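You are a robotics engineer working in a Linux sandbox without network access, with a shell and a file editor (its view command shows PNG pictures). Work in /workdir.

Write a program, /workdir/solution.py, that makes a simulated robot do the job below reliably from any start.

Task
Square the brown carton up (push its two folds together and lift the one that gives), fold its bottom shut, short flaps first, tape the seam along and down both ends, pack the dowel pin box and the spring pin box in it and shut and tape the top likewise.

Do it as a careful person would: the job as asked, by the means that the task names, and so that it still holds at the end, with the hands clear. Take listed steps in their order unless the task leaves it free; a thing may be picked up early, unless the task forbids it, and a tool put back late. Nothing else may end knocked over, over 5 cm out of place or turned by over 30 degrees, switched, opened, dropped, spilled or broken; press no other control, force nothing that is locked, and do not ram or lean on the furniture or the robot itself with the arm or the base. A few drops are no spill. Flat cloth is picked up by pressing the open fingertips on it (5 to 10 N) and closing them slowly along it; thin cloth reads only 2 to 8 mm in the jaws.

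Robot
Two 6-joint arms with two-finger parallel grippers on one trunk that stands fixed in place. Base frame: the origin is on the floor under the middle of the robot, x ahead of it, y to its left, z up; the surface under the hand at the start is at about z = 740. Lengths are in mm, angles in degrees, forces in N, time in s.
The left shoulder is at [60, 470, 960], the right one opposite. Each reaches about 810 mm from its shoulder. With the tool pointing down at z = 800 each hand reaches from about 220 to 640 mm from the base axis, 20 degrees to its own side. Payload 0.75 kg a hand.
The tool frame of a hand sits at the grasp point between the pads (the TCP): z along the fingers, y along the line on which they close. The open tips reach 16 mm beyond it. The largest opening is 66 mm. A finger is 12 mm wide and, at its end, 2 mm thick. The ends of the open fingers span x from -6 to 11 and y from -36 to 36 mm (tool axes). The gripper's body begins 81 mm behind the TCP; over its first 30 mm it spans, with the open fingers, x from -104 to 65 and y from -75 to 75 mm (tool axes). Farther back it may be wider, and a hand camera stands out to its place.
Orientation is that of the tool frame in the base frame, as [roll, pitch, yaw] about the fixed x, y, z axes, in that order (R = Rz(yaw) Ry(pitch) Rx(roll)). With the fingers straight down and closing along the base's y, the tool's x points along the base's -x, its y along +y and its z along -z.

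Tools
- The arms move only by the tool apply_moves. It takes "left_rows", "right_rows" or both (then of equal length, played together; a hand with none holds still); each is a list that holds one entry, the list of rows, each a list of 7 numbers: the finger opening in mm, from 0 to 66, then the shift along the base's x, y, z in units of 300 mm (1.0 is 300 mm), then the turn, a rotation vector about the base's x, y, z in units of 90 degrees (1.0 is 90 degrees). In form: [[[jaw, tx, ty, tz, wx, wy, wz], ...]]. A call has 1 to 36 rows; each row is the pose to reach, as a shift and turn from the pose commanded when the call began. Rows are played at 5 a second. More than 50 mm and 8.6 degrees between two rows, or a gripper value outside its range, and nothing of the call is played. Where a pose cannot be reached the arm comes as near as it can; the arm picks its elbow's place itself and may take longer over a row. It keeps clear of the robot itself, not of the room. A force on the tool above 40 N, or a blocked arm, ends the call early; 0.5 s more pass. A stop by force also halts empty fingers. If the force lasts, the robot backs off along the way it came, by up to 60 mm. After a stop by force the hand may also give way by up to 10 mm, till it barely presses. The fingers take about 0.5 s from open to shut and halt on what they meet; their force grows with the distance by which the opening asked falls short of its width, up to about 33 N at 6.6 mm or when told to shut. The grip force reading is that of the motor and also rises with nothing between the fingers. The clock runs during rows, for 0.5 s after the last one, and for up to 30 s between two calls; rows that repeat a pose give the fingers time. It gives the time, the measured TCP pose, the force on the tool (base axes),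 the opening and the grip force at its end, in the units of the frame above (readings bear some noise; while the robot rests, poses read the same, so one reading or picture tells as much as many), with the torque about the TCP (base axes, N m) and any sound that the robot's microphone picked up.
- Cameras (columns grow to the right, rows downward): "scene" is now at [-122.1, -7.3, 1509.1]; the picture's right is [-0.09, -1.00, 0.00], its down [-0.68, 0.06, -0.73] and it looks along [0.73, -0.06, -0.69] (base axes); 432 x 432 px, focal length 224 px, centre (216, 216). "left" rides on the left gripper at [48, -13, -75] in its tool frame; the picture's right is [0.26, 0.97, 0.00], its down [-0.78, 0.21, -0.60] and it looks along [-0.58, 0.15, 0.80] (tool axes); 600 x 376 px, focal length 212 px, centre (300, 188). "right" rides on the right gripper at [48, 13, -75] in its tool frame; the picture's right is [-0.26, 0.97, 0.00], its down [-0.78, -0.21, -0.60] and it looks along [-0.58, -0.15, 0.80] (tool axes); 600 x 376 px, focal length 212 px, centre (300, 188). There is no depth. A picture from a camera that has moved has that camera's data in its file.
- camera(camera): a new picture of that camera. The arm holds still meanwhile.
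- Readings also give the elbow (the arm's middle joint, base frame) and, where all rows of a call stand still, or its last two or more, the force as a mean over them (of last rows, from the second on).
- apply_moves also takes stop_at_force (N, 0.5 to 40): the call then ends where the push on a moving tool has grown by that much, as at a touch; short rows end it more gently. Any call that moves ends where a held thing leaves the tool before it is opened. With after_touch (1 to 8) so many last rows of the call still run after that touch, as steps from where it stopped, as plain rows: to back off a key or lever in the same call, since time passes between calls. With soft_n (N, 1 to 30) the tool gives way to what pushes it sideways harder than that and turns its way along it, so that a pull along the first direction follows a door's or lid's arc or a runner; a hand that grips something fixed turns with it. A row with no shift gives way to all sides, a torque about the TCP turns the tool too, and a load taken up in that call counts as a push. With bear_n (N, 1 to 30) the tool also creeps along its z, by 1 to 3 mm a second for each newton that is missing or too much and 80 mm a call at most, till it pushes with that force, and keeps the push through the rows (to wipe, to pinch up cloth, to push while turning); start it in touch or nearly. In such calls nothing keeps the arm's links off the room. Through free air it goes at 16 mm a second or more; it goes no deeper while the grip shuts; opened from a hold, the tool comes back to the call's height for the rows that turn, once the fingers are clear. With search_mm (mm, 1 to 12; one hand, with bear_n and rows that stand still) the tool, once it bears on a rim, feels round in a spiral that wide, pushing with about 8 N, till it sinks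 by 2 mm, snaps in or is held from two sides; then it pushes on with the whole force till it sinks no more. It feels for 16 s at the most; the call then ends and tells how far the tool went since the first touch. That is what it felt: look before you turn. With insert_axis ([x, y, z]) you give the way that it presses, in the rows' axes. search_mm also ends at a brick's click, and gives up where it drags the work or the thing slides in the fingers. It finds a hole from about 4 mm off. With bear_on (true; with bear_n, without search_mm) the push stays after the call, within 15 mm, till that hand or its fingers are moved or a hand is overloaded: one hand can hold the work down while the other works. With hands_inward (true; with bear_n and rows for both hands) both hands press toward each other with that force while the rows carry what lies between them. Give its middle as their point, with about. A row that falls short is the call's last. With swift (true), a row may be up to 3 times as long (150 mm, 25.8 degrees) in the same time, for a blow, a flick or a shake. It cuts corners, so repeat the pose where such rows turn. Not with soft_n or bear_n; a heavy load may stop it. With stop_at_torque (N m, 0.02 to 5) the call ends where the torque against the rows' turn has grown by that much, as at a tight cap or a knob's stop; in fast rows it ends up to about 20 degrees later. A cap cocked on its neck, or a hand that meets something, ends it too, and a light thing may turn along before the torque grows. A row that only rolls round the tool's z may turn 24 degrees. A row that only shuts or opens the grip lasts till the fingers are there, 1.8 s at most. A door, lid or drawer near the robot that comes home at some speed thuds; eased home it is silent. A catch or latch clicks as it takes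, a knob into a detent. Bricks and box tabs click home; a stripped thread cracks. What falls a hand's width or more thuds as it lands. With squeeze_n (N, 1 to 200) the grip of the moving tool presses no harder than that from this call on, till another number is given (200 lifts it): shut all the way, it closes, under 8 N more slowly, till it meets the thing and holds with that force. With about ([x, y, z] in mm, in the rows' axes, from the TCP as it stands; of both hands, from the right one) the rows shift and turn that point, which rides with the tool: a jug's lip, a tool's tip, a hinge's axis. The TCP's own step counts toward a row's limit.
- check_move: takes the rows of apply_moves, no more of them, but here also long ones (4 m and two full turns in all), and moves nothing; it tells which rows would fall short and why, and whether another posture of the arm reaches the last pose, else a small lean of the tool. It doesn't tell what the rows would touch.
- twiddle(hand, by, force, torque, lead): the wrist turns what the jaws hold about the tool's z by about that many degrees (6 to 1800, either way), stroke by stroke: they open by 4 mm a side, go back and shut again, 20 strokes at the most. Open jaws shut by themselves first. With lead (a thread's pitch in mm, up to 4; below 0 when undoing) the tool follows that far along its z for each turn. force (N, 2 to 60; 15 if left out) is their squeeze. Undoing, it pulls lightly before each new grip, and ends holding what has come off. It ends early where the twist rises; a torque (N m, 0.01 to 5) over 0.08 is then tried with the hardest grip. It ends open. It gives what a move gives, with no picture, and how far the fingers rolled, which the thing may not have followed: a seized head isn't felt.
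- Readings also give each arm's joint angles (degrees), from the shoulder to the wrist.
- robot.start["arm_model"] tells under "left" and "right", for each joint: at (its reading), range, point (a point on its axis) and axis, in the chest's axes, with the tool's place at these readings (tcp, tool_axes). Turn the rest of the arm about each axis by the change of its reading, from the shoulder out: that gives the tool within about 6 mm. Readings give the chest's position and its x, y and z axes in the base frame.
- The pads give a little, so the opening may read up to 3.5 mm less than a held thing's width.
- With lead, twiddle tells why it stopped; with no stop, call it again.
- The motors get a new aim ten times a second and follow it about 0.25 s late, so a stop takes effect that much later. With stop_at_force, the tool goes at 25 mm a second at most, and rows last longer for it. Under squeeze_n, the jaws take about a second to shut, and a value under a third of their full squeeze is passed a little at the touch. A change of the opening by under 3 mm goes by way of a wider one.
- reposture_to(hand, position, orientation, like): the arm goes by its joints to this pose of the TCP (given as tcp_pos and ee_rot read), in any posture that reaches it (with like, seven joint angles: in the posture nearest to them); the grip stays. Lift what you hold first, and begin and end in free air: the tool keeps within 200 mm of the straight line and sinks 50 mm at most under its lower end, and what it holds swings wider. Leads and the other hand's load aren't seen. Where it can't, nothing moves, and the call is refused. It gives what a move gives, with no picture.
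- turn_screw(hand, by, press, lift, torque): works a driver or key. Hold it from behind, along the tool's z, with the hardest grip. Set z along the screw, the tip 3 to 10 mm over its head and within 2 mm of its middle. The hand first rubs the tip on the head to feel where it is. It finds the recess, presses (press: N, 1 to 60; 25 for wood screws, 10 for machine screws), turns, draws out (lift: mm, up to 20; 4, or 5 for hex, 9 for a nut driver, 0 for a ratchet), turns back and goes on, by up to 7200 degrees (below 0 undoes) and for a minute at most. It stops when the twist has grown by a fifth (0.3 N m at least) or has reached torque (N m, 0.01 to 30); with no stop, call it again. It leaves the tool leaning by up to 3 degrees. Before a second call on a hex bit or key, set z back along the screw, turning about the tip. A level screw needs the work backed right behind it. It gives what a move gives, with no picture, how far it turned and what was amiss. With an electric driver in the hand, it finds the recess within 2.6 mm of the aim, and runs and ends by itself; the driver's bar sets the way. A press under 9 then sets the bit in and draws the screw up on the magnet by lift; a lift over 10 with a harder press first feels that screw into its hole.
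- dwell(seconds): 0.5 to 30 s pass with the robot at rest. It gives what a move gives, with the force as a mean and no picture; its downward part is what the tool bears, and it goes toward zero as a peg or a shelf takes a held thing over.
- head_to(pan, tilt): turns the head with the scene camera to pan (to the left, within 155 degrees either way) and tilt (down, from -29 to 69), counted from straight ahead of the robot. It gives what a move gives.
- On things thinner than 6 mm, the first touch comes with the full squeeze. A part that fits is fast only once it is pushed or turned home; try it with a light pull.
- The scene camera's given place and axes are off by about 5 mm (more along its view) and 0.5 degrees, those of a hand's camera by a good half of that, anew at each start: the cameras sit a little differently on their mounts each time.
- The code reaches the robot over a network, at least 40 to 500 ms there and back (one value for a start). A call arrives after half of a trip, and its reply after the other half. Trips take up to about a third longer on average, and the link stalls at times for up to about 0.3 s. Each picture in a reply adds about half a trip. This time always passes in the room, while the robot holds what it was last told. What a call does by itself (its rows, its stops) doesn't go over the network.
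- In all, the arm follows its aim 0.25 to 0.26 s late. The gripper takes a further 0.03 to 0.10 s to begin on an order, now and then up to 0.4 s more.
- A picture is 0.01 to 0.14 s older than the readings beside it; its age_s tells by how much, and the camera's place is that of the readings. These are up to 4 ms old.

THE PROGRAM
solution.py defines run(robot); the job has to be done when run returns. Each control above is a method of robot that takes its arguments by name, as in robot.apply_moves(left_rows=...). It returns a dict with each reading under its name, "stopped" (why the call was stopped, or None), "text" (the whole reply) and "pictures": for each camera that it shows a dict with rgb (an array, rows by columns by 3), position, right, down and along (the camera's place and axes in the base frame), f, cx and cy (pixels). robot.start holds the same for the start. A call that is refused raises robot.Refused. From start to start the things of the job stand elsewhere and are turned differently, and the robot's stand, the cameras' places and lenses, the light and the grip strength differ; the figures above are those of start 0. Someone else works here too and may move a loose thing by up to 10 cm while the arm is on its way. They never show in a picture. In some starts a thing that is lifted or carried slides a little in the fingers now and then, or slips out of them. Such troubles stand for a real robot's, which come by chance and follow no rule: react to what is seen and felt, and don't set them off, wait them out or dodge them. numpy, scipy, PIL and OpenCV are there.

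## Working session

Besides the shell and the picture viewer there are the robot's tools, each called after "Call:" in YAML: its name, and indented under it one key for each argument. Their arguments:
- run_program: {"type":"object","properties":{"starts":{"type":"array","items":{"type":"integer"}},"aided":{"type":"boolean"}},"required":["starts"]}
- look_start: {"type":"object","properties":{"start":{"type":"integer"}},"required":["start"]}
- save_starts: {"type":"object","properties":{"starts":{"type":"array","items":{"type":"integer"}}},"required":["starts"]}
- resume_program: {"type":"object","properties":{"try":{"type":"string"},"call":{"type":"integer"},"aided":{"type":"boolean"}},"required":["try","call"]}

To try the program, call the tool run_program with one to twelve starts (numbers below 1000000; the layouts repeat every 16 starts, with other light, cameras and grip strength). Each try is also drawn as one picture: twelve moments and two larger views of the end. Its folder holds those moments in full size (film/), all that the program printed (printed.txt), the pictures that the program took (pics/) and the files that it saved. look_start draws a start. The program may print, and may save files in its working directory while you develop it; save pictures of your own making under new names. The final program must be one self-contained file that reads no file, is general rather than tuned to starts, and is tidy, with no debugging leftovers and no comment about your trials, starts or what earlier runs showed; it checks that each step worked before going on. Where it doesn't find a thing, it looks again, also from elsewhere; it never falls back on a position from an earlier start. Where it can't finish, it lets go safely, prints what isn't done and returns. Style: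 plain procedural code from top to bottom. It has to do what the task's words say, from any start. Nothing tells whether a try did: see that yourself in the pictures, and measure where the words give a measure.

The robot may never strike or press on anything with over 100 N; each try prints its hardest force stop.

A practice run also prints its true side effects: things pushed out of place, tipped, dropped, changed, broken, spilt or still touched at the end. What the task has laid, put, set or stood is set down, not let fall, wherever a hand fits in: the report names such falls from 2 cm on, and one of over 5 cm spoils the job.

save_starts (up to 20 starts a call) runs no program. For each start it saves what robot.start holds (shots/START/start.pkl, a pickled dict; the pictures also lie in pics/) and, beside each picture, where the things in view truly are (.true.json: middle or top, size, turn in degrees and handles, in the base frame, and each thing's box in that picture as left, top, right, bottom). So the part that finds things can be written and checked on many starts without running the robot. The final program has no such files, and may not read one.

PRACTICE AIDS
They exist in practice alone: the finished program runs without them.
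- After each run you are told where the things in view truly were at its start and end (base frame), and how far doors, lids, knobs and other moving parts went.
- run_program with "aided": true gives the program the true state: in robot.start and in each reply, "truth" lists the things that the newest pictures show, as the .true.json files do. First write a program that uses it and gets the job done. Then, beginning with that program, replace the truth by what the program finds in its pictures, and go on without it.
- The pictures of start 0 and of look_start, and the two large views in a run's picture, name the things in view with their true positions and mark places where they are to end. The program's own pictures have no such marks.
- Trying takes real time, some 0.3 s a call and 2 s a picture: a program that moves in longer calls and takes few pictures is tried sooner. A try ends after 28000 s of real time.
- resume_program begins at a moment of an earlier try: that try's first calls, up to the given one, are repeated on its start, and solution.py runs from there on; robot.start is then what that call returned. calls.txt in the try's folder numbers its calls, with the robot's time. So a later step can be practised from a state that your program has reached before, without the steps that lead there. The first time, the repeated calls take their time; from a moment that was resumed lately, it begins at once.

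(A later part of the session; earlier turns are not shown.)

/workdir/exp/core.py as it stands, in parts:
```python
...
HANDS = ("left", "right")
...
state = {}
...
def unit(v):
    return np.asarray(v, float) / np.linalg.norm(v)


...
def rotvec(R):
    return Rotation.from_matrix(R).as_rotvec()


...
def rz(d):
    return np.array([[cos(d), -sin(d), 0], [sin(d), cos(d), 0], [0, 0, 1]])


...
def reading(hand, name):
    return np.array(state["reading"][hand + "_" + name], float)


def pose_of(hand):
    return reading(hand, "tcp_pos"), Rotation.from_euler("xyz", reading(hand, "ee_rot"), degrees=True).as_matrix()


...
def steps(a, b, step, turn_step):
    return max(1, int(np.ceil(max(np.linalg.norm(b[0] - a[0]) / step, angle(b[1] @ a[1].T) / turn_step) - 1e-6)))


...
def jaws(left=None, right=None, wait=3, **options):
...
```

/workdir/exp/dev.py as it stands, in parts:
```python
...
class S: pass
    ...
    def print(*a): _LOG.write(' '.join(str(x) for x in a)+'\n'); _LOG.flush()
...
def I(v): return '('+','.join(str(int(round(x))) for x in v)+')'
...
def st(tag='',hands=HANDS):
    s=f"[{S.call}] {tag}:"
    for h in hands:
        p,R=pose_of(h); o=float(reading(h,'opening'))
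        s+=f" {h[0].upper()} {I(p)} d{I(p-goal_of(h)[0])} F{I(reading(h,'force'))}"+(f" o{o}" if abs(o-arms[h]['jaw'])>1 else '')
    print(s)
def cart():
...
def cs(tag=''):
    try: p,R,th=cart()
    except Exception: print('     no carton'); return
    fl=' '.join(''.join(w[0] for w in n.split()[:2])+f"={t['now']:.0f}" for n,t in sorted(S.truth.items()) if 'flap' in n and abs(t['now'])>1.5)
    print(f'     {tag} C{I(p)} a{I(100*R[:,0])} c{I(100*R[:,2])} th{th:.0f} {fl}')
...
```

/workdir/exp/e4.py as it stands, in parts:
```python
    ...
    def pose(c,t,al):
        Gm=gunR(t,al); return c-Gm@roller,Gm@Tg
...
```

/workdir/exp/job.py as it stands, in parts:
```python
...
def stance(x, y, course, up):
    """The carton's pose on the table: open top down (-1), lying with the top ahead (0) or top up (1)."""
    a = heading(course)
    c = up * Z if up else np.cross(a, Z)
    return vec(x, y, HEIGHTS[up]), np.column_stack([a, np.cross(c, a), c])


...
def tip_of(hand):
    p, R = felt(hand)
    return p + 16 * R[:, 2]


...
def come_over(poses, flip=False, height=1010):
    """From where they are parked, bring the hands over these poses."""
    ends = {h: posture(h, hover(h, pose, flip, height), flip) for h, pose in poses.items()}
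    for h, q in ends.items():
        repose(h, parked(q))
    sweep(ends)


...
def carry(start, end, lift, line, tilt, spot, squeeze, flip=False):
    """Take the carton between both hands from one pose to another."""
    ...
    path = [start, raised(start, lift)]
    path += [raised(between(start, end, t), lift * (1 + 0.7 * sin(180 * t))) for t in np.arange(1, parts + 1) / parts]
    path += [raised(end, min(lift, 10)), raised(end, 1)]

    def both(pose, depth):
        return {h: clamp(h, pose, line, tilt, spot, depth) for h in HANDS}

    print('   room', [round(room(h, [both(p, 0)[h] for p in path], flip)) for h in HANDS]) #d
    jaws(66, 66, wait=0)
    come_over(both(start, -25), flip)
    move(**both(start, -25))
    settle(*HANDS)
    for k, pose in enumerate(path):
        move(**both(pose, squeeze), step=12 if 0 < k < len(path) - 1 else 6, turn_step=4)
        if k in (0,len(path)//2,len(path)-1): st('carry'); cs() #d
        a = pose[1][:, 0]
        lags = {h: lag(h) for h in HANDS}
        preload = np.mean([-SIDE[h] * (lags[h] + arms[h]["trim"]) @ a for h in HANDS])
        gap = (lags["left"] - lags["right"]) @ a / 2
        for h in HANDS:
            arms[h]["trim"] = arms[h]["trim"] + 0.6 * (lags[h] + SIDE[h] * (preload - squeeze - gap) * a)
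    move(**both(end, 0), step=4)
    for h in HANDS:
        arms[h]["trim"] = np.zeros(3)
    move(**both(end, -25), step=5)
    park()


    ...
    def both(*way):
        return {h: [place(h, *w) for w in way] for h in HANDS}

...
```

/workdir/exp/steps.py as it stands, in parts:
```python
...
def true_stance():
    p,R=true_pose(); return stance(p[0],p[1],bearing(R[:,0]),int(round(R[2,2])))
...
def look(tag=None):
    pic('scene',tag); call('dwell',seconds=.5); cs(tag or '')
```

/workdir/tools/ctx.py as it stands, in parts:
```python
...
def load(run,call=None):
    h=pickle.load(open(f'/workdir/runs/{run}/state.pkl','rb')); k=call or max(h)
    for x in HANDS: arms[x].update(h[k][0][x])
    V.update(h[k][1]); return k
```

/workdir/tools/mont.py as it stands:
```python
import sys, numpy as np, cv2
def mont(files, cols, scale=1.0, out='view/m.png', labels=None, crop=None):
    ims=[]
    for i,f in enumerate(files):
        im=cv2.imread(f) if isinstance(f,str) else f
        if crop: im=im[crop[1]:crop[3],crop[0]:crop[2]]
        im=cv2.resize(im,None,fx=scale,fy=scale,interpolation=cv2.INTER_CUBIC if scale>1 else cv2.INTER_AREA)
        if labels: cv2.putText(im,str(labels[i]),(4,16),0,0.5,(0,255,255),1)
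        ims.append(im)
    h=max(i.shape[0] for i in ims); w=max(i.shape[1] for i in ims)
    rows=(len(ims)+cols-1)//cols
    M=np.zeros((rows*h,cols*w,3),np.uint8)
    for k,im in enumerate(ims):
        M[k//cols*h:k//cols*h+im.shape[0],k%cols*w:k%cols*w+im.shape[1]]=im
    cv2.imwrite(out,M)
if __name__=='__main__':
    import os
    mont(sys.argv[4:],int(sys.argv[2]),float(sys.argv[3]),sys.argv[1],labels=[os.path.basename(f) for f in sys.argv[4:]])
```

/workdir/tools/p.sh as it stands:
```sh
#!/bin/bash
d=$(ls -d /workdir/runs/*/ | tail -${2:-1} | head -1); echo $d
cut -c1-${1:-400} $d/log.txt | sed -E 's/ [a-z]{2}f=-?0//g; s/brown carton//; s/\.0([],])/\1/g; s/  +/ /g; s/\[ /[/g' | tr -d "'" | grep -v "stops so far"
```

```bash
cd /workdir && cat exp/m1.py exp/dev.py exp/steps.py; cat tools/b.sh tools/q.sh
```

```text
def stage(k,name):
    if V.get('stage',0)>k or k>STOP: return False
    V['stage']=k; mark(); print(f'== {k} {name} @{S.call}'); return True
STOP=99
def main():
    if stage(0,'slide'):
        call('head_to',pan=5,tilt=52); park(); look('start'); V['gun']=gun=true_gun()
        spot=vec(345,min(gun[0][1]-180,50)-170,FLAT_TOP),np.eye(3)
        for _ in range(3):
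            f=true_flat(); print(I(f[0]),round(bearing(f[1][:,0])))
            if np.abs(f[0]-spot[0]).max()<15 and angle(f[1])<8: break
            slide_flat(f,spot); look('flat')
    gun=V['gun']; y=min(-10,gun[0][1]-240)
    if stage(1,'square'): square_up(true_flat()); look('tube')
    if stage(2,'down'): tip_over(true_stance(),stance(345,min(y,-30),90,-1)); look('down')
    if stage(3,'short'): fold_short_flaps(true_stance()); look('short')
    if stage(4,'long'): fold_long_flaps(true_stance()); look('long')
    if stage(5,'slew'): slew(true_stance(),taping_place(-1,gun)); look('slewed')
    if stage(6,'tape'): take_gun(true_gun()); tape_seam(true_stance()); put_gun(gun); look('taped'); tr('red tape gun')
    if stage(7,'slew'): slew(true_stance(),stance(345,y,90,-1)); look('back')
    if stage(8,'lie'): tip_over(true_stance(),stance(355,y,90,0)); look('lying')
    if stage(9,'up'): tip_over(true_stance(),stance(338,y,90,1)); look('up')
    if stage(10,'spread'): spread_long_flaps(true_stance()); look('spread')
    for k,n in enumerate(('dowel','spring')):
        if stage(11+k,n):
            h='left' if true_box(n)[0][1]>0 else 'right'
            for _ in range(3):
                b=true_box(n); print(I(b[0]))
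                if np.linalg.norm((b[0]-SHOULDER[h])[:2])<600: break
                rake(h,b[0],vec(515,SIDE[h]*110,BOX_TOP)); look()
            pack(h,true_box(n),true_stance(),1-2*k); look('packed')
    if stage(13,'short'): fold_short_flaps(true_stance()); look('short')
    if stage(14,'long'): raise_long_flaps(true_stance()); park(); look('raised')
    if stage(15,'end'): pass
import pickle, os, copy
np.set_printoptions(precision=1, suppress=True, linewidth=200)
class S: pass
_LOG=open('log.txt','w') if __name__!='offline' else None
if _LOG:
    def print(*a): _LOG.write(' '.join(str(x) for x in a)+'\n'); _LOG.flush()
V={}
def I(v): return '('+','.join(str(int(round(x))) for x in v)+')'
def upd(r):
    if 'truth' in r: S.truth={**S.truth,**{t['name'].replace('brown carton ',''):t for t in r['truth']}}
def mark(): S.hist[S.call]=copy.deepcopy((arms,V))
_call=call; _play=play
def call(name,**a):
    r=_call(name,**a); S.call+=1; upd(r); mark()
    S.reads[S.call]=dict({k:v for k,v in r.items() if k not in('pictures','truth','text')},truth=S.truth)
    odd=[f'{k}: {v}' for k,v in r.items() if not k.startswith(('left_','right_','left joints','right joints','chest','head','time','truth','pictures','text','stop','taken'))]
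    if odd: print('   '+' '.join(o[:110] for o in odd if 'stops so far' not in o).replace('heard: ','~'))
    if r.get('stopped'): print(f'   [{S.call}] STOP',r['stopped'][:90])
    return r
def play(*a,**k):
    ok=_play(*a,**k); mark(); return ok
def pic(c,tag=None):
    P=call('camera',camera=c)['pictures'][c]
    if tag: cv2.imwrite(f'{len(S.rec):02d}_{tag}_{c}.png',P['rgb'][:,:,::-1])
    S.rec.append(dict(tag=tag,cam=c,pic=P,truth=S.truth,last={k:v for k,v in state['reading'].items() if k not in('pictures','truth','text')}))
    return P
def st(tag='',hands=HANDS):
    s=f"[{S.call}] {tag}:"
    for h in hands:
        p,R=pose_of(h); o=float(reading(h,'opening'))
        s+=f" {h[0].upper()} {I(p)} d{I(p-goal_of(h)[0])} F{I(reading(h,'force'))}"+(f" o{o}" if abs(o-arms[h]['jaw'])>1 else '')
    print(s)
def cart():
    T=S.truth; th=[T[n]['now'] if n!='back wall' else 180-T[n]['now'] for n in('left wall','right wall','back wall') if n in T]
    th=np.mean(th) if th else 90; d=vec(-cos(th),sin(th),0); n=vec(sin(th),cos(th),0)
    L0,R0=vec(100,0,0),vec(-100,0,0)
    W={'front':vec(0,-1.75,0),'right':R0+70*d-1.75*n,'left':L0+70*d+1.75*n,'back':140*d+vec(0,1.75,0)}
    P={'right':R0,'back':R0+140*d,'left':L0+140*d}; M=[];O=[]
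    for w,c in W.items():
        k='brown carton' if w=='front' else w+' wall'
        if k in T:
            M.append(c);O.append(T[k]['centre'])
            if w in P: M.append(P[w]);O.append(T[k]['pivot'])
        for e,s in(('top',1),('bottom',-1)):
            k=f'{w} {e} flap'
            if k in T: M.append(c+Z*s*(50.5 if w in('front','back') else 46.5));O.append(T[k]['pivot'])
    if len(M)<3 or np.linalg.matrix_rank(np.array(M)-np.mean(M,0),tol=1)<2:
        t=T['brown carton']; a=heading(t['yaw']+180); p=vec(*t['centre']); print('     (front wall only)',t)
        up=0 if p[2]<760 else 1 if p[2]<830 else -1
        c=up*Z if up else np.cross(a,Z); R=np.column_stack([a,np.cross(c,a),c]); return p+71.75*R[:,1]*(1 if up==0 else V.get('fs',1)),R,th
    M=np.array(M);O=np.array(O,float)
    R=Rotation.align_vectors(O-O.mean(0),M-M.mean(0))[0].as_matrix()
    return O.mean(0)+R@(70*d-M.mean(0)),R,th
def cs(tag=''):
    try: p,R,th=cart()
    except Exception: print('     no carton'); return
    fl=' '.join(''.join(w[0] for w in n.split()[:2])+f"={t['now']:.0f}" for n,t in sorted(S.truth.items()) if 'flap' in n and abs(t['now'])>1.5)
    print(f'     {tag} C{I(p)} a{I(100*R[:,0])} c{I(100*R[:,2])} th{th:.0f} {fl}')
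def tr(*names):
    print('      ',' '.join(f"{n[-7:]}:"+I(t.get('centre',t.get('top')))+''.join(f" {k}{t[k]:.0f}" for k in('yaw','tilt') if k in t) for n,t in S.truth.items() if n in names))
def run(robot):
    S.hist={}; S.reads={}; S.call=0; S.rec=[]; S.truth={}
    state['robot']=robot; state['reading']=robot.start; upd(robot.start)
    if RESUME:
        S.call=RESUME[1]; f=f'/workdir/{RESUME[0]}/state.pkl'
        if os.path.exists(f): S.hist=pickle.load(open(f,'rb'))
    saved=S.hist.get(S.call)
    if 'left_tcp_pos' not in robot.start: call('dwell',seconds=0.5)
    if saved and len(saved)==2:
        for h in HANDS: arms[h].update(saved[0][h])
        V.update(saved[1])
    else:
        for h in HANDS:
            adopt(h); arms[h]['jaw']=float(np.clip(reading(h,'opening'),0,66))
    try: main()
    except Exception:
        import traceback; print(traceback.format_exc()[-700:])
    finally:
        mark(); pickle.dump(S.rec,open('rec.pkl','wb')); pickle.dump(S.hist,open('state.pkl','wb')); pickle.dump(S.reads,open('reads.pkl','wb'))
def cam_axes(h):
    s=SIDE[h]; C=np.array([[0.26*s,0.97,0],[-0.78,0.21*s,-0.60],[-0.58,0.15*s,0.80]]).T
    U,_,W=np.linalg.svd(C); return vec(48,-13*s,-75),U@W
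def viewpose(h,eye,target,down,up=25):
    c,C=cam_axes(h); W=frame(target-eye,down)@rx(-up); R=W@C.T
    return eye-R@c,R

def best_view(h,eye,tg,up=22):
    d=unit(tg-eye); e=unit(np.cross(d,[0.3,0.2,1]))
    return max((viewpose(h,eye,tg,turn(d,k)@e,up) for k in range(0,360,15)),key=lambda P:min(room(h,[P]),25)+0.3*min(P[0][2]-820,40))
def gun_true():
    g=S.truth.get('red tape gun')
    if not g or 'handles' not in g: return None
    C=np.array(g['centre'],float); H=np.array(g['handles'][0],float); gy=-pose_of('left')[1][:,1]
    gx=unit(C-H-20*gy); G0=np.column_stack([gx,unit(gy-gx*(gx@gy)),unit(np.cross(gx,gy))])
    f=lambda w:(lambda G:np.r_[G@vec(93,20,0)-(C-H),(np.degrees(np.arccos(G[2,2]))-g['tilt'])*2,5*(G[:,1]-gy)])(matrix(w)@G0)
    G=matrix(least_squares(f,np.zeros(3)).x)@G0
    return H+G@vec(236,-26,0),G
def true_pose():
    p,R,th=cart(); R=R if R[0,0]+R[1,0]>0 else R@rz(180)
    return p,R
def true_stance():
    p,R=true_pose(); return stance(p[0],p[1],bearing(R[:,0]),int(round(R[2,2])))
def true_flat():
    t=S.truth['inside']; R=rz(t['yaw']+90); return vec(*t['top'][:2],750)+R@vec(45,-70,0),R
def wall(): return S.truth['left wall']['now']
def gs(carton,tag=''):
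    r=gun_true(); p,R=felt('left'); t=carton[1][:,0]; A=np.array([t,np.cross(Z,t),Z]); c=cart()[0]+TOP*Z
    ro,G=r
    print(f"[{S.call}] {tag} felt{I(A@(p+R@ROLLER-carton[0]-TOP*Z))} true{I(A@(ro-c))} al{np.degrees(np.arctan2(-G[2,0],-G[:,0]@t)):.0f} gz{I(np.degrees([G[:,2]@t,G[2,2]]))}")
def true_gun():
    g=S.truth['red tape gun']; R=rz(g['yaw']-2); return vec(*g['handles'][0]),R
def true_box(n):
    t=S.truth[n+' pin box']; return vec(*t['centre'][:2],BOX_TOP),rz(t['yaw'])
def look(tag=None):
    pic('scene',tag); call('dwell',seconds=.5); cs(tag or '')
#!/bin/bash
# build: b.sh eN [try call]
cd /workdir
if [ -n "$2" ]; then R="('$2',$3)"; else R=None; fi
(cat exp/core.py; echo "RESUME=$R"; cat exp/dev.py exp/steps.py exp/job.py exp/$1.py) > solution.py
python -m py_compile solution.py
#!/bin/bash
# compact log: q.sh [run index from end] [from-stage] [to-stage]
tools/p.sh 400 ${1:-1} | awk -v a=${2:-0} -v b=${3:-99} '/^== /{k=$2} (k>=a&&k<=b)||NR==1' | tr '\n' ' ' | sed -E 's/(\[[0-9]+\] |== )/\n\1/g; s/  +/ /g; s/ th9[01]//g; s/ c\(0,0,-?100\)//g; s/ (lb|rb|fb|bb)=90//g; s/ tilt0//g; s/pin box://g'; echo
```

```bash
cd /workdir && ls runs | tail -8; ls runs/064_start0 runs/064_start0/film; tools/q.sh 1 | cut -c1-260 | head -60; cat tools/layouts.py | head -30; python tools/layouts.py | head -20
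```

```text
057_start0
058_start0
059_start0
060_start0
061_start0
062_start0
063_start0
064_start0
runs/064_start0:
00_start_scene.png
01_flat_scene.png
02_tube_scene.png
03_down_scene.png
04_short_scene.png
calls.txt
film
film.png
log.txt
pics
printed.txt
reads.pkl
rec.pkl
solution.py
state.pkl

runs/064_start0/film:
00_0s.png
01_15s.png
02_25s.png
03_42s.png
04_61s.png
05_81s.png
06_91s.png
07_110s.png
08_127s.png
09_149s.png
10_167s.png
11_180s.png
/workdir/runs/064_start0/ 
== 0 slide @0 start C(388,-109,746) a(19,98,0) c(98,-19,0) th2 (388,-109,750) -11 
[12] slid 11: R (348,-128,770) d(3,3,4) F(10,10,4) flat C(350,-124,746) a(1,100,0) c(100,-1,0) th2 (351,-125,750) -1 
== 1 square @18 
[31] push (741,741): L (357,58,754) d(3,2,0) F(-9,30,8) R (349,-306,759) d(2,0,1) F(-6,-20,1) span 344 327 35.6 
[40] arc wall 107.1: L (355,65,764) d(1,3,-1) F(1,4,3) R (353,-128,898) d(2,1,4) F(-7,-13,5) 
[46] arc 133 wall 135.0 h 110: R (356,-71,865) d(4,-3,4) F(-7,-19,11) tube C(349,-62,814) a(-3,100,0) c(100,3,0) 
== 2 down @55 room [16, 25] 
[62] carry: L (348,55,840) d(10,13,-3) F(-8,31,11) R (358,-183,842) d(12,-15,0) F(-8,-30,12) C(360,-61,813) a(-4,100,0) c(100,4,0) th94 
[69] carry: L (361,51,927) d(-1,-9,2) F(-10,6,0) R (364,-139,925) d(-2,11,1) F(-10,-4,1) C(391,-21,811) a(26,96,0) c(96,-26,0) th76 
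[76] carry: L (373,25,866) d(-1,-50,-3) F(-10,8,3) R (372,-82,868) d(-2,53,-2) F(-9,-7,6) C(382,-21,782) a(24,97,0) c(97,-24,0) th33 down C(390,-25,802) a(25,97,0) c(97,-25,0) th56 
== 3 short @82 
[89] short: L (426,76,846) d(0,0,0) F(-10,10,2) R (371,-134,847) d(1,-2,1) F(-9,-10,1) C(397,4,787) a(25,97,-3) c(97,-25,0) th38 
[97] pinch: L (426,73,848) d(2,2,0) F(3,-3,-4) R (373,-129,848) d(1,-3,0) F(6,8,-2) C(398,18,787) a(22,98,-2) c(98,-22,1) th37 short C(403,46,801) a(21,97,-6) c(98,-21,1) th53 lb=2 
== 4 long @104 Traceback (most recent call last): File "solution.py", line 408, in run try: main() ~~~~^^ File "solution.py", line 971, in main if stage(4,long): fold_long_flaps(true_stance()); look(long) ~~~~~~~~~~~~~~~^^^^^^^^^^^^^^^ File "solution.py", line
import json,glob,numpy as np
for s in range(16):
    T={}
    for f in glob.glob(f'shots/{s}/pics/*.true.json'):
        for t in json.load(open(f))['things']: T[t['name']]=t
    g=next((t for n,t in T.items() if 'tape gun' in n),dict(name='none tape gun',centre=[0,0],yaw=0)); i=T['brown carton inside']; th=i['yaw']+90; u=np.array([np.cos(np.radians(th)),np.sin(np.radians(th))]); v=np.array([-u[1],u[0]])
    c=np.array(i['top'][:2])+45*u-70*v
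    r=f"{s:2d} {g['name'][:-9]} {g['centre'][0]:.0f},{g['centre'][1]:.0f} y{g['yaw']:.0f} flat {c[0]:.0f},{c[1]:.0f} th{th:.0f}"
    for n in('dowel','spring'):
        b=T.get(n+' pin box')
        if b:
            p=np.array(b['centre'][:2]); d=min(np.linalg.norm(p-[60,470*k]) for k in(1,-1)); k=1 if p[1]>0 else -1
            be=np.degrees(np.arctan2(p[1]-470*k,p[0]-60))
            r+=f" | {n[0]} {p[0]:.0f},{p[1]:.0f} yaw{b['yaw']:.0f} d{d:.0f} rel{(b['yaw']-be+90)%180-90:.0f}"
    print(r,[ (n,t['centre'][:2]) for n,t in T.items() if not any(w in n for w in('carton','pin box','tape gun')) and 'centre' in t and t['centre'][1]>-480])
 0 red 415,239 y2 flat 388,-109 th-11 | d 597,88 yaw96 d659 rel-49 | s 580,-133 yaw153 d620 rel-60 []
 1 red 415,139 y2 flat 377,-110 th0 | d 626,-119 yaw172 d666 rel-40 | s 625,-216 yaw-158 d619 rel-2 []
 2 none 0,0 y0 flat 341,-13 th-8 | d 593,161 yaw121 d616 rel-29 | s 483,-173 yaw66 d517 rel31 []
 3 red 410,440 y2 flat 432,183 th29 | d 632,224 yaw175 d623 rel18 | s 548,-23 yaw112 d662 rel70 [('short sleeve', [562.0, -448.0]), ('feed roller', [502.0, -392.0])]
 4 red 415,289 y2 flat 377,40 th0 | d 615,125 yaw81 d653 rel-67 | s 554,-173 yaw53 d576 rel22 []
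 5 red 415,239 y2 flat 377,-10 th0 | d 586,10 yaw-95 d699 rel-54 | s 627,-136 yaw40 d658 rel9 []
 6 red 415,239 y2 flat 381,-104 th28 | d 590,51 yaw-166 d676 rel52 | s 637,-62 yaw-169 d707 rel-24 []
 7 red 415,339 y2 flat 317,29 th-1 | d 618,151 yaw77 d643 rel-73 | s 618,-65 yaw-155 d689 rel-11 []
 8 none 0,0 y0 flat 384,-75 th10 | d 594,82 yaw-163 d660 rel53 | s 585,-167 yaw-99 d606 rel51 []
 9 red 465,339 y2 flat 411,32 th-13 | d 655,101 yaw-58 d700 rel-26 | s 597,-150 yaw-152 d625 rel-3 []
10 red 430,336 y0 flat 399,-1 th11 | d 638,197 yaw149 d639 rel-6 | s 631,62 yaw-71 d702 rel-35 [('bronze bush', [502.0, -436.0])]
11 red 422,395 y4 flat 399,38 th-1 | d 597,185 yaw27 d608 rel55 | s 570,-1 yaw-54 d693 rel83 [('feed roller', [562.0, -392.0])]
12 red 415,439 y2 flat 380,157 th18 | d 608,69 yaw130 d679 rel-14 | s 575,235 yaw94 d566 rel-61 [('bronze bush', [502.0, -336.0]), ('feed roller', [562.0, -392.0])]
13 red 425,292 y2 flat 324,-11 th-12 | d 599,84 yaw-143 d663 rel73 | s 577,-148 yaw90 d609 rel58 []
14 red 428,344 y1 flat 394,86 th-9 | d 625,68 yaw-4 d693 rel31 | s 610,-81 yaw18 d674 rel-17 []
15 red 452,336 y-1 flat 419,88 th34 | d 588,194 yaw-9 d596 rel19 | s 557,-144 yaw173 d594 rel-40 []
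```

View /workdir/start0/pics/000_scene.png

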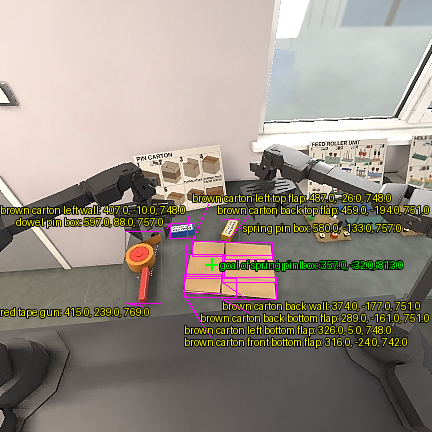

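```bash
cd /workdir && cat tools/ctx.py; python - <<'E'
import pickle,numpy as np
R=pickle.load(open('runs/064_start0/reads.pkl','rb'))
for k in range(58,78):
    r=R[k]; T=r['truth']
    print(k,r['time_s'],np.round(r['left_tcp_pos']),np.round(r['left_force']),np.round(r['right_tcp_pos']),np.round(r['right_force']),T['brown carton']['centre'],T['left wall']['now'], r.get('heard'))
E
python tools/mont.py view/a.png 3 0.8 runs/064_start0/film/0[5-7]*
```

```text
import sys
__name__='offline'
exec(open('/workdir/exp/core.py').read()); RESUME=None
exec(open('/workdir/exp/dev.py').read()); exec(open('/workdir/exp/steps.py').read()); exec(open('/workdir/exp/job.py').read())
def load(run,call=None):
    h=pickle.load(open(f'/workdir/runs/{run}/state.pkl','rb')); k=call or max(h)
    for x in HANDS: arms[x].update(h[k][0][x])
    V.update(h[k][1]); return k
58 94.4 [ 574.  260. 1306.] [ 4. -2.  4.] [ 515. -191. 1293.] [-11.  -2.  -5.] [349.0, -63.0, 742.0] 90.5 None
59 97.5 [ 338.   78. 1009.] [-1. -2.  4.] [ 346. -205. 1010.] [2. 0. 4.] [349.0, -63.0, 742.0] 90.5 None
60 99.3 [337.  78. 846.] [-3.  4.  5.] [ 346. -205.  844.] [-5. -3.  6.] [349.0, -63.0, 742.0] 90.5 None
61 100.2 [337.  78. 841.] [-4.  7.  6.] [ 346. -204.  842.] [-6. -4.  6.] [349.0, -63.0, 742.0] 90.5 None
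62 102.1 [348.  55. 840.] [-8. 31. 11.] [ 358. -183.  842.] [ -8. -30.  12.] [360.0, -65.0, 742.0] 93.6 None
63 103.6 [340.  57. 868.] [ 5.  6. -9.] [ 349. -181.  873.] [  9. -11. -10.] [350.0, -64.0, 771.0] 93.1 None
64 104.9 [341.  60. 887.] [ -4.  18. -10.] [ 348. -179.  887.] [ -1. -17. -11.] [335.0, -61.0, 788.0] 92.7 None
65 106.2 [346.  62. 902.] [-1. 17. -8.] [ 353. -176.  900.] [  0. -16.  -9.] [324.0, -56.0, 805.0] 90.0 None
66 107.5 [351.  64. 912.] [-4. 15. -5.] [ 358. -173.  910.] [ -1. -14.  -8.] [315.0, -52.0, 820.0] 86.6 None
67 108.7 [348.  58. 927.] [-7.  6.  0.] [ 351. -158.  922.] [-9. -5.  1.] [402.0, -31.0, 809.0] 63.3 None
68 110.0 [355.  54. 925.] [-9.  6. -0.] [ 358. -148.  925.] [-9. -4.  1.] [395.0, -4.0, 742.0] 76.0 None
69 111.3 [361.  51. 927.] [-10.   6.  -0.] [ 364. -139.  925.] [-10.  -4.   1.] [395.0, -4.0, 742.0] 76.0 None
70 112.5 [365.  47. 925.] [-10.   6.   0.] [ 367. -130.  924.] [-10.  -4.   1.] [395.0, -4.0, 742.0] 76.0 None
71 113.9 [368.  43. 923.] [-10.   8.   2.] [ 369. -121.  922.] [-11.  -4.  -0.] [395.0, -4.0, 742.0] 76.0 None
72 115.3 [371.  40. 918.] [-10.   7.   2.] [ 372. -110.  916.] [-12.  -5.   1.] [395.0, -4.0, 742.0] 70.2 None
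73 116.5 [373.  35. 911.] [-11.   7.   2.] [ 374. -102.  911.] [-11.  -5.   2.] [395.0, -4.0, 742.0] 61.2 None
74 117.8 [374.  31. 903.] [-12.   8.   3.] [374. -93. 905.] [-11.  -5.   3.] [394.0, 2.0, 742.0] 54.6 None
75 119.1 [373.  28. 878.] [-2.  1.  4.] [373. -87. 875.] [-8. -6.  5.] [397.0, 32.0, 742.0] 36.5 None
76 120.1 [373.  25. 866.] [-10.   8.   3.] [372. -82. 868.] [-9. -7.  6.] [397.0, 36.0, 742.0] 32.8 None
77 121.4 [374.  27. 866.] [ 11. -10.  -6.] [374. -85. 868.] [11.  7. -6.] [397.0, 35.0, 742.0] 32.7 None
```

View /workdir/view/a.png

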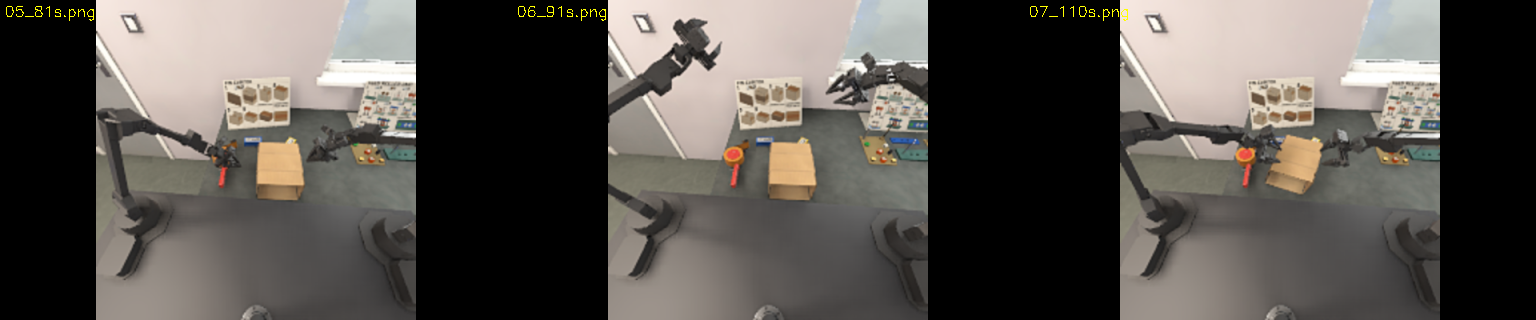

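```bash
cd /workdir && cat > /tmp/a.py <<'E'
exec(open('tools/ctx.py').read())
R=pickle.load(open('runs/064_start0/reads.pkl','rb'))
for k in range(61,68):
    S.truth=R[k]['truth']; state['reading']=R[k]; cs(str(k)); p,Rc,th=cart()
    for h in HANDS:
        q,Q=pose_of(h); print('        ',h,[I(Rc.T@(q+16*Q[:,2]+s*33*Q[:,1]-p)) for s in(1,-1)],I(100*Rc.T@Q[:,0]),I(reading(h,'joint angles')))
E
python /tmp/a.py; grep -n "carry\|tip_over\|def turn" -A0 exp/job_old.py exp/e*.py | head -20
```

```text
     61 C(349,-62,814) a(-3,100,0) c(100,3,0) th90 
         left ['(128,44,24)', '(128,-3,-23)'] (62,-56,56) (52,26,0,131,-10,-41,-48)
         right ['(-129,-2,-24)', '(-129,45,23)'] (-62,-56,56) (28,20,0,146,-40,-54,-42)
     62 C(360,-61,813) a(-4,100,0) c(100,4,0) th94 
         left ['(104,43,24)', '(104,-4,-23)'] (64,-55,54) (54,28,0,126,-4,-37,-50)
         right ['(-108,-2,-23)', '(-111,45,23)'] (-65,-56,51) (33,21,0,143,-32,-50,-42)
     63 C(351,-60,843) a(-4,100,-1) c(100,4,-2) th93 
         left ['(105,42,25)', '(105,-4,-22)'] (65,-54,53) (55,22,0,127,-4,-31,-49)
         right ['(-108,-1,-24)', '(-111,45,23)'] (-64,-57,51) (34,13,0,144,-37,-43,-35)
     64 C(347,-59,859) a(-6,100,2) c(98,7,-17) th93 
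         left ['(106,42,27)', '(106,-5,-19)'] (62,-55,55) (53,17,0,125,-20,-22,-28)
         right ['(-106,-1,-27)', '(-109,46,20)'] (-67,-55,49) (32,8,0,141,-51,-36,-14)
     65 C(346,-56,873) a(-9,100,3) c(94,10,-32) th90 
         left ['(105,44,31)', '(107,-3,-14)'] (60,-54,58) (50,15,0,122,-51,-17,6)
         right ['(-104,-3,-29)', '(-110,44,17)'] (-68,-55,48) (31,6,0,137,-69,-33,9)
     66 C(347,-54,884) a(-12,99,3) c(89,12,-44) th87 
         left ['(103,47,34)', '(106,0,-11)'] (60,-53,60) (47,14,0,119,-79,-20,38)
         right ['(-103,-5,-29)', '(-112,43,16)'] (-67,-57,47) (29,6,0,132,-85,-35,30)
     67 C(380,-40,877) a(5,95,-32) c(95,6,32) th63 fb=2
         left ['(68,69,23)', '(67,77,-43)'] (84,-54,-7) (45,14,0,115,-97,-27,60)
         right ['(-112,11,-53)', '(-112,4,13)'] (-32,-94,-11) (30,7,0,128,-97,-40,47)
exp/job_old.py:64:def carry(start, end, lift, line, tilt, spot, squeeze, flip=False):
--
exp/job_old.py:95:    carry(start, end, 6, Y, 62, start[1].T @ (25 * Z), 3)
--
exp/job_old.py:98:def tip_over(start, end):
--
exp/job_old.py:104:    carry(start, end, 36, np.cross(X, top), 38, 22 * up_lying + 18 * upright * up_standing, 11, flip=True)
--
exp/e24.py:12:    tip_over(true_stance(),stance(360,-20,90,0)); pic('scene','lying'); cs()
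exp/e24.py:13:    tip_over(true_stance(),stance(325,-20,90,1)); pic('scene','up'); cs(); tr('red tape gun')
--
exp/e25.py:14:    tip_over(true_stance(),stance(340,-5,90,1)); cs(); tr('red tape gun')
```

```bash
cd /workdir && python - <<'E'
s=open('exp/job.py').read()
s=s.replace('''def carry(start, end, lift, line, tilt, spot, squeeze, flip=False):''','''def carry(start, end, lift, line, tilt, spot, squeeze, flip=False, jaw=66):''')
s=s.replace('''    jaws(66, 66, wait=0)
    come_over(both(start, -25), flip)''','''    jaws(jaw, jaw, wait=0)
    come_over(both(start, -25), flip)''')
s=s.replace('''        if k in (0,len(path)//2,len(path)-1): st('carry'); cs() #d
''','''        dbg_carry(k,pose,len(path)) #d
''')
s=s.replace('''        gap = (lags["left"] - lags["right"]) @ a / 2
''','''        gap = (lags["left"] - lags["right"]) @ a / 2
        if tip_of("left") @ a - tip_of("right") @ a < 190: print('   LOST'); break #d
''')
open('exp/job.py','w').write(s)
open('exp/steps.py','a').write('''
def dbg_carry(k,pose,n):
    p,R,th=cart(); R=R if R[:,0]@pose[1][:,0]>0 else R@rz(180); a=pose[1][:,0]
    F=(reading('left','force')-reading('right','force'))@a/2
    S.line=(S.line if k else '   ')+f" [{k} F{F:.0f} g{(tip_of('left')-tip_of('right'))@a:.0f} th{th:.0f} w{I(np.degrees(rotvec(R@pose[1].T)))}]"*(k%3==0 or k==n-1)
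    if k==n-1 or (tip_of('left')-tip_of('right'))@a<190: print(S.line,I(p-pose[0]))
''')
E
cat > exp/e29.py <<'E'
def tip2(start,end,tilt,spot,sq,jaw,flip=True):
    lying, standing = sorted((start[1], end[1]), key=lambda R: abs(R[2, 2]))
    ul, us = lying.T @ Z, standing.T @ Z
    top = unit(ul+us); print('VAR',tilt,spot,sq,jaw,flip)
    carry(start, end, 36, np.cross(X, top), tilt, spot * ul, sq, flip,jaw)
def main():
    for k,v in enumerate(((38,22,5,66),(38,22,5,40),(30,10,5,50),(30,10,8,50),(38,15,7,40),(38,22,7,66))):
        c=true_stance(); up=int(round(c[1][2,2]))
        tip2(c,stance(345,-50,90,-1-up),*v); look()
E
tools/b.sh e29 runs/064_start0 55
```

```text
(no output)
```

Call:
resume_program:
  try: "runs/064_start0"
  call: 55
  aided: true

```text
start 0: the program ran to its end; ended at 284 s after 100 calls; force stops 0; side effects: tape gun on the floor; picture: runs/065_start0/film.png
truly, at the start (base frame, mm): dowel pin box middle [597.0, 88.0, 757.0], turned 96.0 degrees; brown carton inside top [357.0, -32.0, 813.0], turned -101.0 degrees; spring pin box middle [580.0, -133.0, 757.0], turned 153.0 degrees; brown carton back wall middle [374.0, -177.0, 751.0], turned to 178.0 degrees (shut 90.0, open 0.0); brown carton back top flap middle [459.0, -194.0, 751.0], turned to 0.0 degrees (shut 90.0, open 0.0); brown carton back bottom flap middle [289.0, -161.0, 751.0], turned to 0.0 degrees (shut 90.0, open 0.0); red tape gun middle [415.0, 239.0, 769.0], turned 2.0 degrees; brown carton left bottom flap middle [326.0, 5.0, 748.0], turned to 0.0 degrees (shut 90.0, open 0.0); brown carton left wall middle [407.0, -10.0, 748.0], turned to 2.0 degrees (shut 90.0, open 0.0); brown carton front bottom flap middle [316.0, -24.0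, 742.0], turned to 0.0 degrees (shut 90.0, open 0.0); brown carton front top flap middle [486.0, -56.0, 742.0], turned to 0.0 degrees (shut 90.0, open 0.0); brown carton left top flap middle [487.0, -26.0, 748.0], turned to 0.0 degrees (shut 90.0, open 0.0)
truly, at the end (base frame, mm): dowel pin box middle [597.0, 88.0, 757.0], turned 96.0 degrees; brown carton inside top [359.0, 240.0, 813.0], turned -102.0 degrees; spring pin box middle [580.0, -133.0, 757.0], turned 153.0 degrees; brown carton back wall middle [382.0, 137.0, 847.0], turned to 133.6 degrees (shut 90.0, open 0.0); brown carton back bottom flap middle [297.0, 155.0, 847.0], turned to 0.0 degrees (shut 90.0, open 0.0); brown carton back top flap middle [466.0, 118.0, 847.0], turned to 0.0 degrees (shut 90.0, open 0.0); brown carton right bottom flap middle [290.0, 102.0, 793.0], turned to -0.0 degrees (shut 90.0, open 0.0); brown carton left wall middle [414.0, 283.0, 796.0], turned to 46.4 degrees (shut 90.0, open 0.0); brown carton left bottom flap middle [333.0, 300.0, 795.0], turned to 1.3 degrees (shut 90.0, open 0.0); brown carton left top flap middle [494.0, 265.0, 796.0], turned to 0.2 degrees (shut 90.0, open 0.0)
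truly, parts that move: brown carton back wall turns from 90 (shut) to 0 (open) degrees: 178 at the start, 45 to 178 on the way, 133.6 at the end; brown carton back top flap turns from 90 (shut) to 0 (open) degrees: 0 at the start, 0 to 0 on the way, 0 at the end; brown carton back bottom flap turns from 90 (shut) to 0 (open) degrees: 0 at the start, 0 to 0 on the way, 0 at the end; brown carton left bottom flap turns from 90 (shut) to 0 (open) degrees: 0 at the start, 0 to 1.5 on the way, 1.3 at the end; brown carton left wall turns from 90 (shut) to 0 (open) degrees: 2 at the start, 2 to 135 on the way, 46.4 at the end; brown carton front bottom flap turns from 90 (shut) to 0 (open) degrees: 0 at the start, 0 to 1.7 on the way, 0.4 at the end; brown carton front top flap turns from 90 (shut) to 0 (open) degrees: 0 at the start, 0 to 0.1 on the way, 0.1 at the end; brown carton left top flap turns from 90 (shut) to 0 (open) degrees: 0 at the start, 0 to 0.2 on the way, 0.2 at the end
```

```bash
cd /workdir && tools/p.sh 60
```

```text
/workdir/runs/065_start0/
VAR 38 22 5 66 True
 room [15, 24]
 [0 F20 g215 th92 w(0,0,1)] [3 F8 g215 th88 w(0,1,4)] [6 
 LOST
 C(348,-30,810) a(17,99,0) c(99,-17,0) th71 
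VAR 38 22 5 40 True
 room [27, 18]
 [0 F7 g196 th32 w(7,-1,-2)] (21,68,-58)
 LOST
 C(367,59,802) a(16,99,0) c(99,-16,0) th56 
VAR 30 10 5 50 True
 room [30, 26]
 [0 F6 g196 th24 w(9,-2,0)] (0,19,-54)
 LOST
 C(367,90,797) a(15,99,-3) c(99,-15,1) th50 
VAR 30 10 8 50 True
 room [30, 24]
 [0 F6 g193 th26 w(12,-2,-2)] (7,10,-67)
 LOST
 C(375,112,796) a(19,98,-4) c(98,-19,0) th48 
VAR 38 15 7 40 True
 room [28, 8]
 [0 F6 g193 th24 w(-1,0,-1)] (4,16,-61)
 LOST
 C(380,132,793) a(20,98,-6) c(98,-20,1) th44 
VAR 38 22 7 66 True
 room [27, 5]
 ~thud
 [0 F6 g195 th28 w(7,-2,-2)] (12,42,-66)
 LOST
 C(390,172,795) a(22,97,-9) c(98,-22,1) th46 
```

```bash
cd /workdir && cat > /tmp/a.py <<'E'
exec(open('tools/ctx.py').read())
R=pickle.load(open(f'runs/{sys.argv[1]}/reads.pkl','rb'))
for k in range(int(sys.argv[2]),int(sys.argv[3])):
    S.truth=R[k]['truth']; state['reading']=R[k]; cs(str(k)); p,Rc,th=cart()
    s='        '
    for h in HANDS:
        q,Q=pose_of(h); s+=' '+h[0]+' '.join(I(Rc.T@(q+16*Q[:,2]+s_*33*Q[:,1]-p)) for s_ in(1,-1))+' F'+I(reading(h,'force'))+' q'+I(reading(h,'joint angles')[4:])
    print(s)
E
python /tmp/a.py 065_start0 61 70; grep -n "" runs/020_start0/solution.py | tail -32 | cut -c1-220
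```

```text
     61 C(346,-62,814) a(-4,100,0) c(100,4,0) th90 
         l(129,46,23) (129,-1,-24) F(-4,6,6) q(-8,-42,-48) r(-129,-2,-22) (-129,45,24) F(-6,-4,7) q(-40,-53,-43)
     62 C(353,-60,813) a(-6,100,0) c(100,6,0) th92 
         l(104,47,24) (104,0,-22) F(-10,21,10) q(-4,-38,-50) r(-109,-2,-22) (-112,44,24) F(-6,-18,8) q(-34,-51,-42)
     63 C(345,-57,845) a(-4,100,-2) c(100,4,-1) th92 
         l(104,46,25) (105,0,-22) F(5,-2,-10) q(-4,-32,-49) r(-109,-3,-23) (-112,44,24) F(8,-2,-10) q(-37,-45,-36)
     64 C(345,-59,860) a(-6,100,0) c(99,6,-16) th92 
         l(105,46,28) (106,-1,-18) F(-3,8,-9) q(-22,-23,-28) r(-108,-2,-26) (-111,45,21) F(-2,-8,-8) q(-53,-38,-15)
     65 C(343,-57,873) a(-10,100,0) c(95,9,-31) th88 
         l(104,48,32) (107,1,-14) F(-1,8,-7) q(-49,-19,3) r(-107,-4,-27) (-112,43,19) F(0,-7,-9) q(-71,-36,8)
     66 C(349,-55,886) a(-20,98,-2) c(89,18,-43) th78 
         l(94,51,34) (104,4,-11) F(-1,3,-6) q(-78,-20,36) r(-104,-17,-40) (-116,30,5) F(0,-4,-9) q(-86,-37,29)
     67 C(378,-38,863) a(9,99,-6) c(87,-6,48) th66 fb=2
         l(81,52,29) (74,70,-34) F(-8,8,2) q(-96,-27,58) r(-129,47,-20) (-123,29,43) F(-10,-5,0) q(-98,-42,45)
     68 C(377,-38,865) a(12,99,-9) c(88,-6,47) th63 fb=2
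         l(78,51,30) (69,76,-30) F(-9,7,0) q(-105,-33,73) r(-127,45,-15) (-119,20,45) F(-11,-4,0) q(-105,-47,57)
     69 C(377,-37,867) a(14,98,-13) c(89,-7,44) th61 fb=2
         l(76,50,30) (65,82,-27) F(-8,8,1) q(-111,-41,83) r(-127,43,-11) (-115,11,46) F(-10,-6,0) q(-110,-52,69)
358:def resync(h,p,R):
359:    call('reposture_to',hand=h,position=p.tolist(),orientation=Rotation.from_matrix(R).as_euler('xyz',degrees=True).tolist())
360:    adopt(h); arms[h]['sent']=(p,R)
361:def either(h,make):
362:    c=[make(s) for s in(1,-1)]; m=[room(h,x) for x in c]; print('   room',h,I(m)); return c[int(np.argmax(m))]
363:DOWN=frame(-Z,Y)
364:def clamp_pose(h,p,R,dc,sq,sgn,off=(0,0,0),tilt=30):
365:    a=R[:,0]*np.sign(R[1,0]); out=SIDE[h]*a; d=R@dc; n=np.cross(a,d); lam=tilt*n[2]
366:    z=-out*cos(lam)-n*sin(lam)
367:    return p+R@vec(*off)+out*(103.5-sq)-16*z,frame(z,sgn*d)
368:def clamp_plan(path,dc,sq,off=(0,0,0)):
369:    out={}
370:    for h in HANDS:
371:        opts=[]
372:        for sgn in(1,-1):
373:            P=[clamp_pose(h,p,R,dc,sq,sgn,off) for p,R in path]; opts.append((room(h,P),sgn,P))
374:        m,sgn,P=max(opts,key=lambda o:o[0]); print(h,'room',[round(o[0]) for o in opts],I(solve(h,*P[0])),I(solve(h,*P[-1]))); out[h]=(sgn,P)
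375:    return out
376:def main():
377:    p,R,th=cart(); cs()
378:    p1=vec(350,-40,861.5); R1=np.column_stack([Y,X,-Z])
379:    path=[(p,R),(p+40*Z,R)]+[(between((p,R),(p1,R1),t)[0]+Z*(40+30*sin(180*t)),between((p,R),(p1,R1),t)[1]) for t in np.linspace(0.1,1,10)]+[(p1+10*Z,R1),(p1,R1)]
380:    dc=unit([0,1,1])
381:    P=clamp_plan(path,dc,8)
382:    o={h:clamp_pose(h,p,R,dc,-25,P[h][0]) for h in HANDS}
383:    swing(*[(o[h][0]+140*Z,o[h][1]) for h in HANDS]); jaws(66,66); move(*[o[h] for h in HANDS]); st('beside'); settle(*HANDS); st('beside'); cs()
384:    move(*[P[h][1][0] for h in HANDS],step=6); st('squeeze'); cs()
385:    for k in (slice(1,2),slice(2,7),slice(7,12),slice(12,13),slice(13,14)):
386:        move(*[P[h][1][k] for h in HANDS],step=12,turn_step=4); st('turn'); cs()
387:    pic('scene','turned')
388:    move(*[clamp_pose(h,p1,R1,dc,-30,P[h][0]) for h in HANDS],step=8); st('free'); cs()
389:    pic('scene','free')
```

View /workdir/runs/065_start0/film.png

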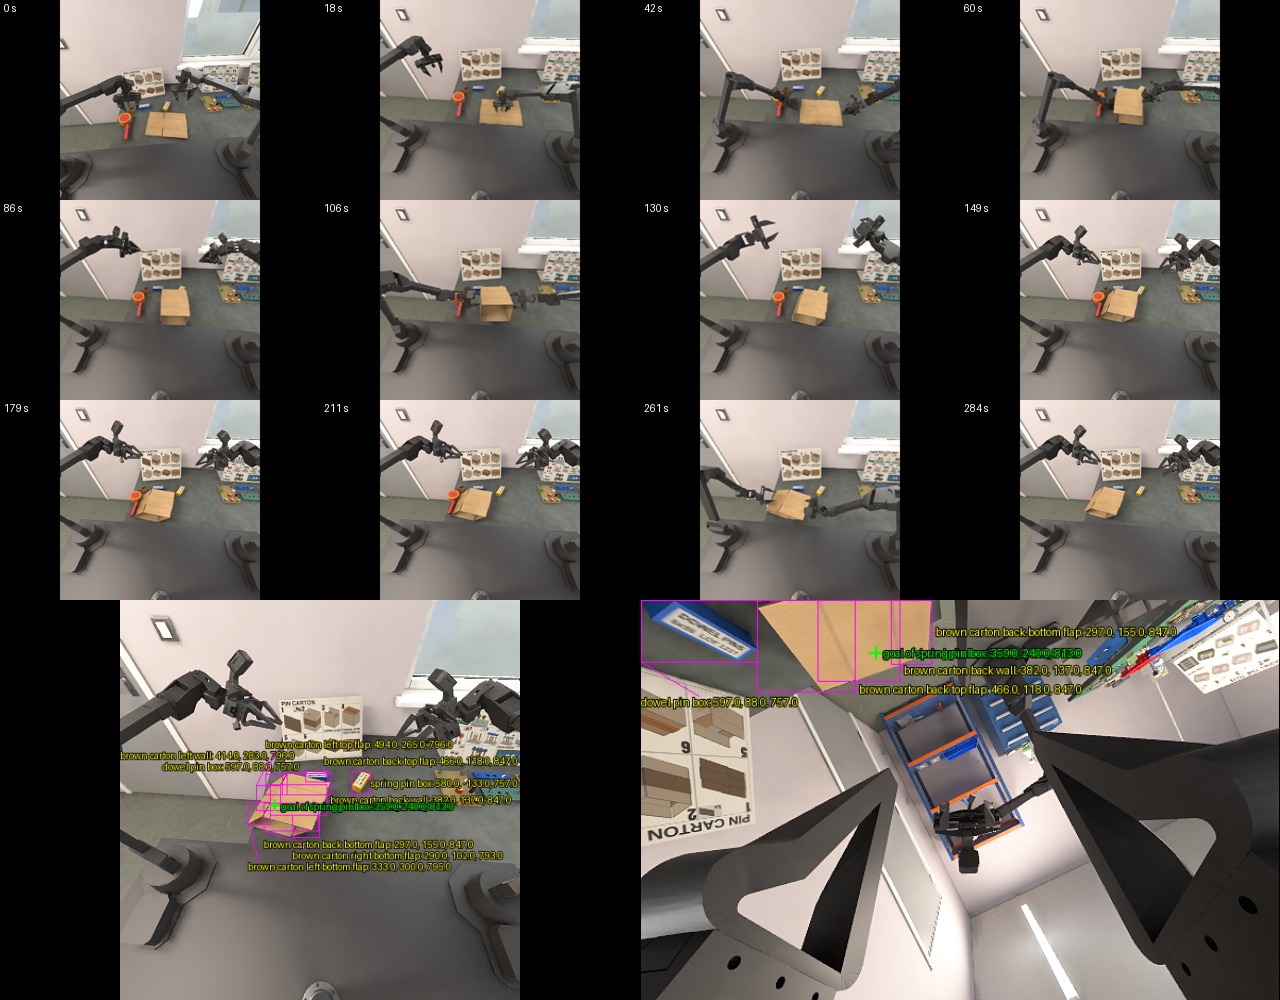

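```bash
cd /workdir && cat > /tmp/b.py <<'E'
exec(open('tools/ctx.py').read())
rec=pickle.load(open('runs/064_start0/rec.pkl','rb')); P=rec[0]['pic']; im=P['rgb'].astype(int)
for col in(130,160,290,330):
    g=im[200:300,col,1]-im[200:300,col,0]; r=200+np.where(g>2)[0].max()+1
    d=np.array(P['along'])+np.array(P['right'])*(col-P['cx'])/P['f']+np.array(P['down'])*(r-P['cy'])/P['f']; o=np.array(P['position'])
    print(col,r,[I(o+d*(z-o[2])/d[2]) for z in(740,800,835,870)])
import glob
out=[]
for run in('007_start4','031_start0','060_start0'):
    for k,r in enumerate(pickle.load(open(f'runs/{run}/rec.pkl','rb'))):
        if r['cam']!='scene': print(run,k,r['cam'],I(r['pic']['position']),I(100*np.array(r['pic']['along'])))
E
python /tmp/b.py
```

```text
Traceback (most recent call last):
  File "/tmp/b.py", line 4, in <module>
    g=im[200:300,col,1]-im[200:300,col,0]; r=200+np.where(g>2)[0].max()+1
                                                 ~~~~~~~~~~~~~~~~~~~~^^
ValueError: zero-size array to reduction operation maximum which has no identity
```

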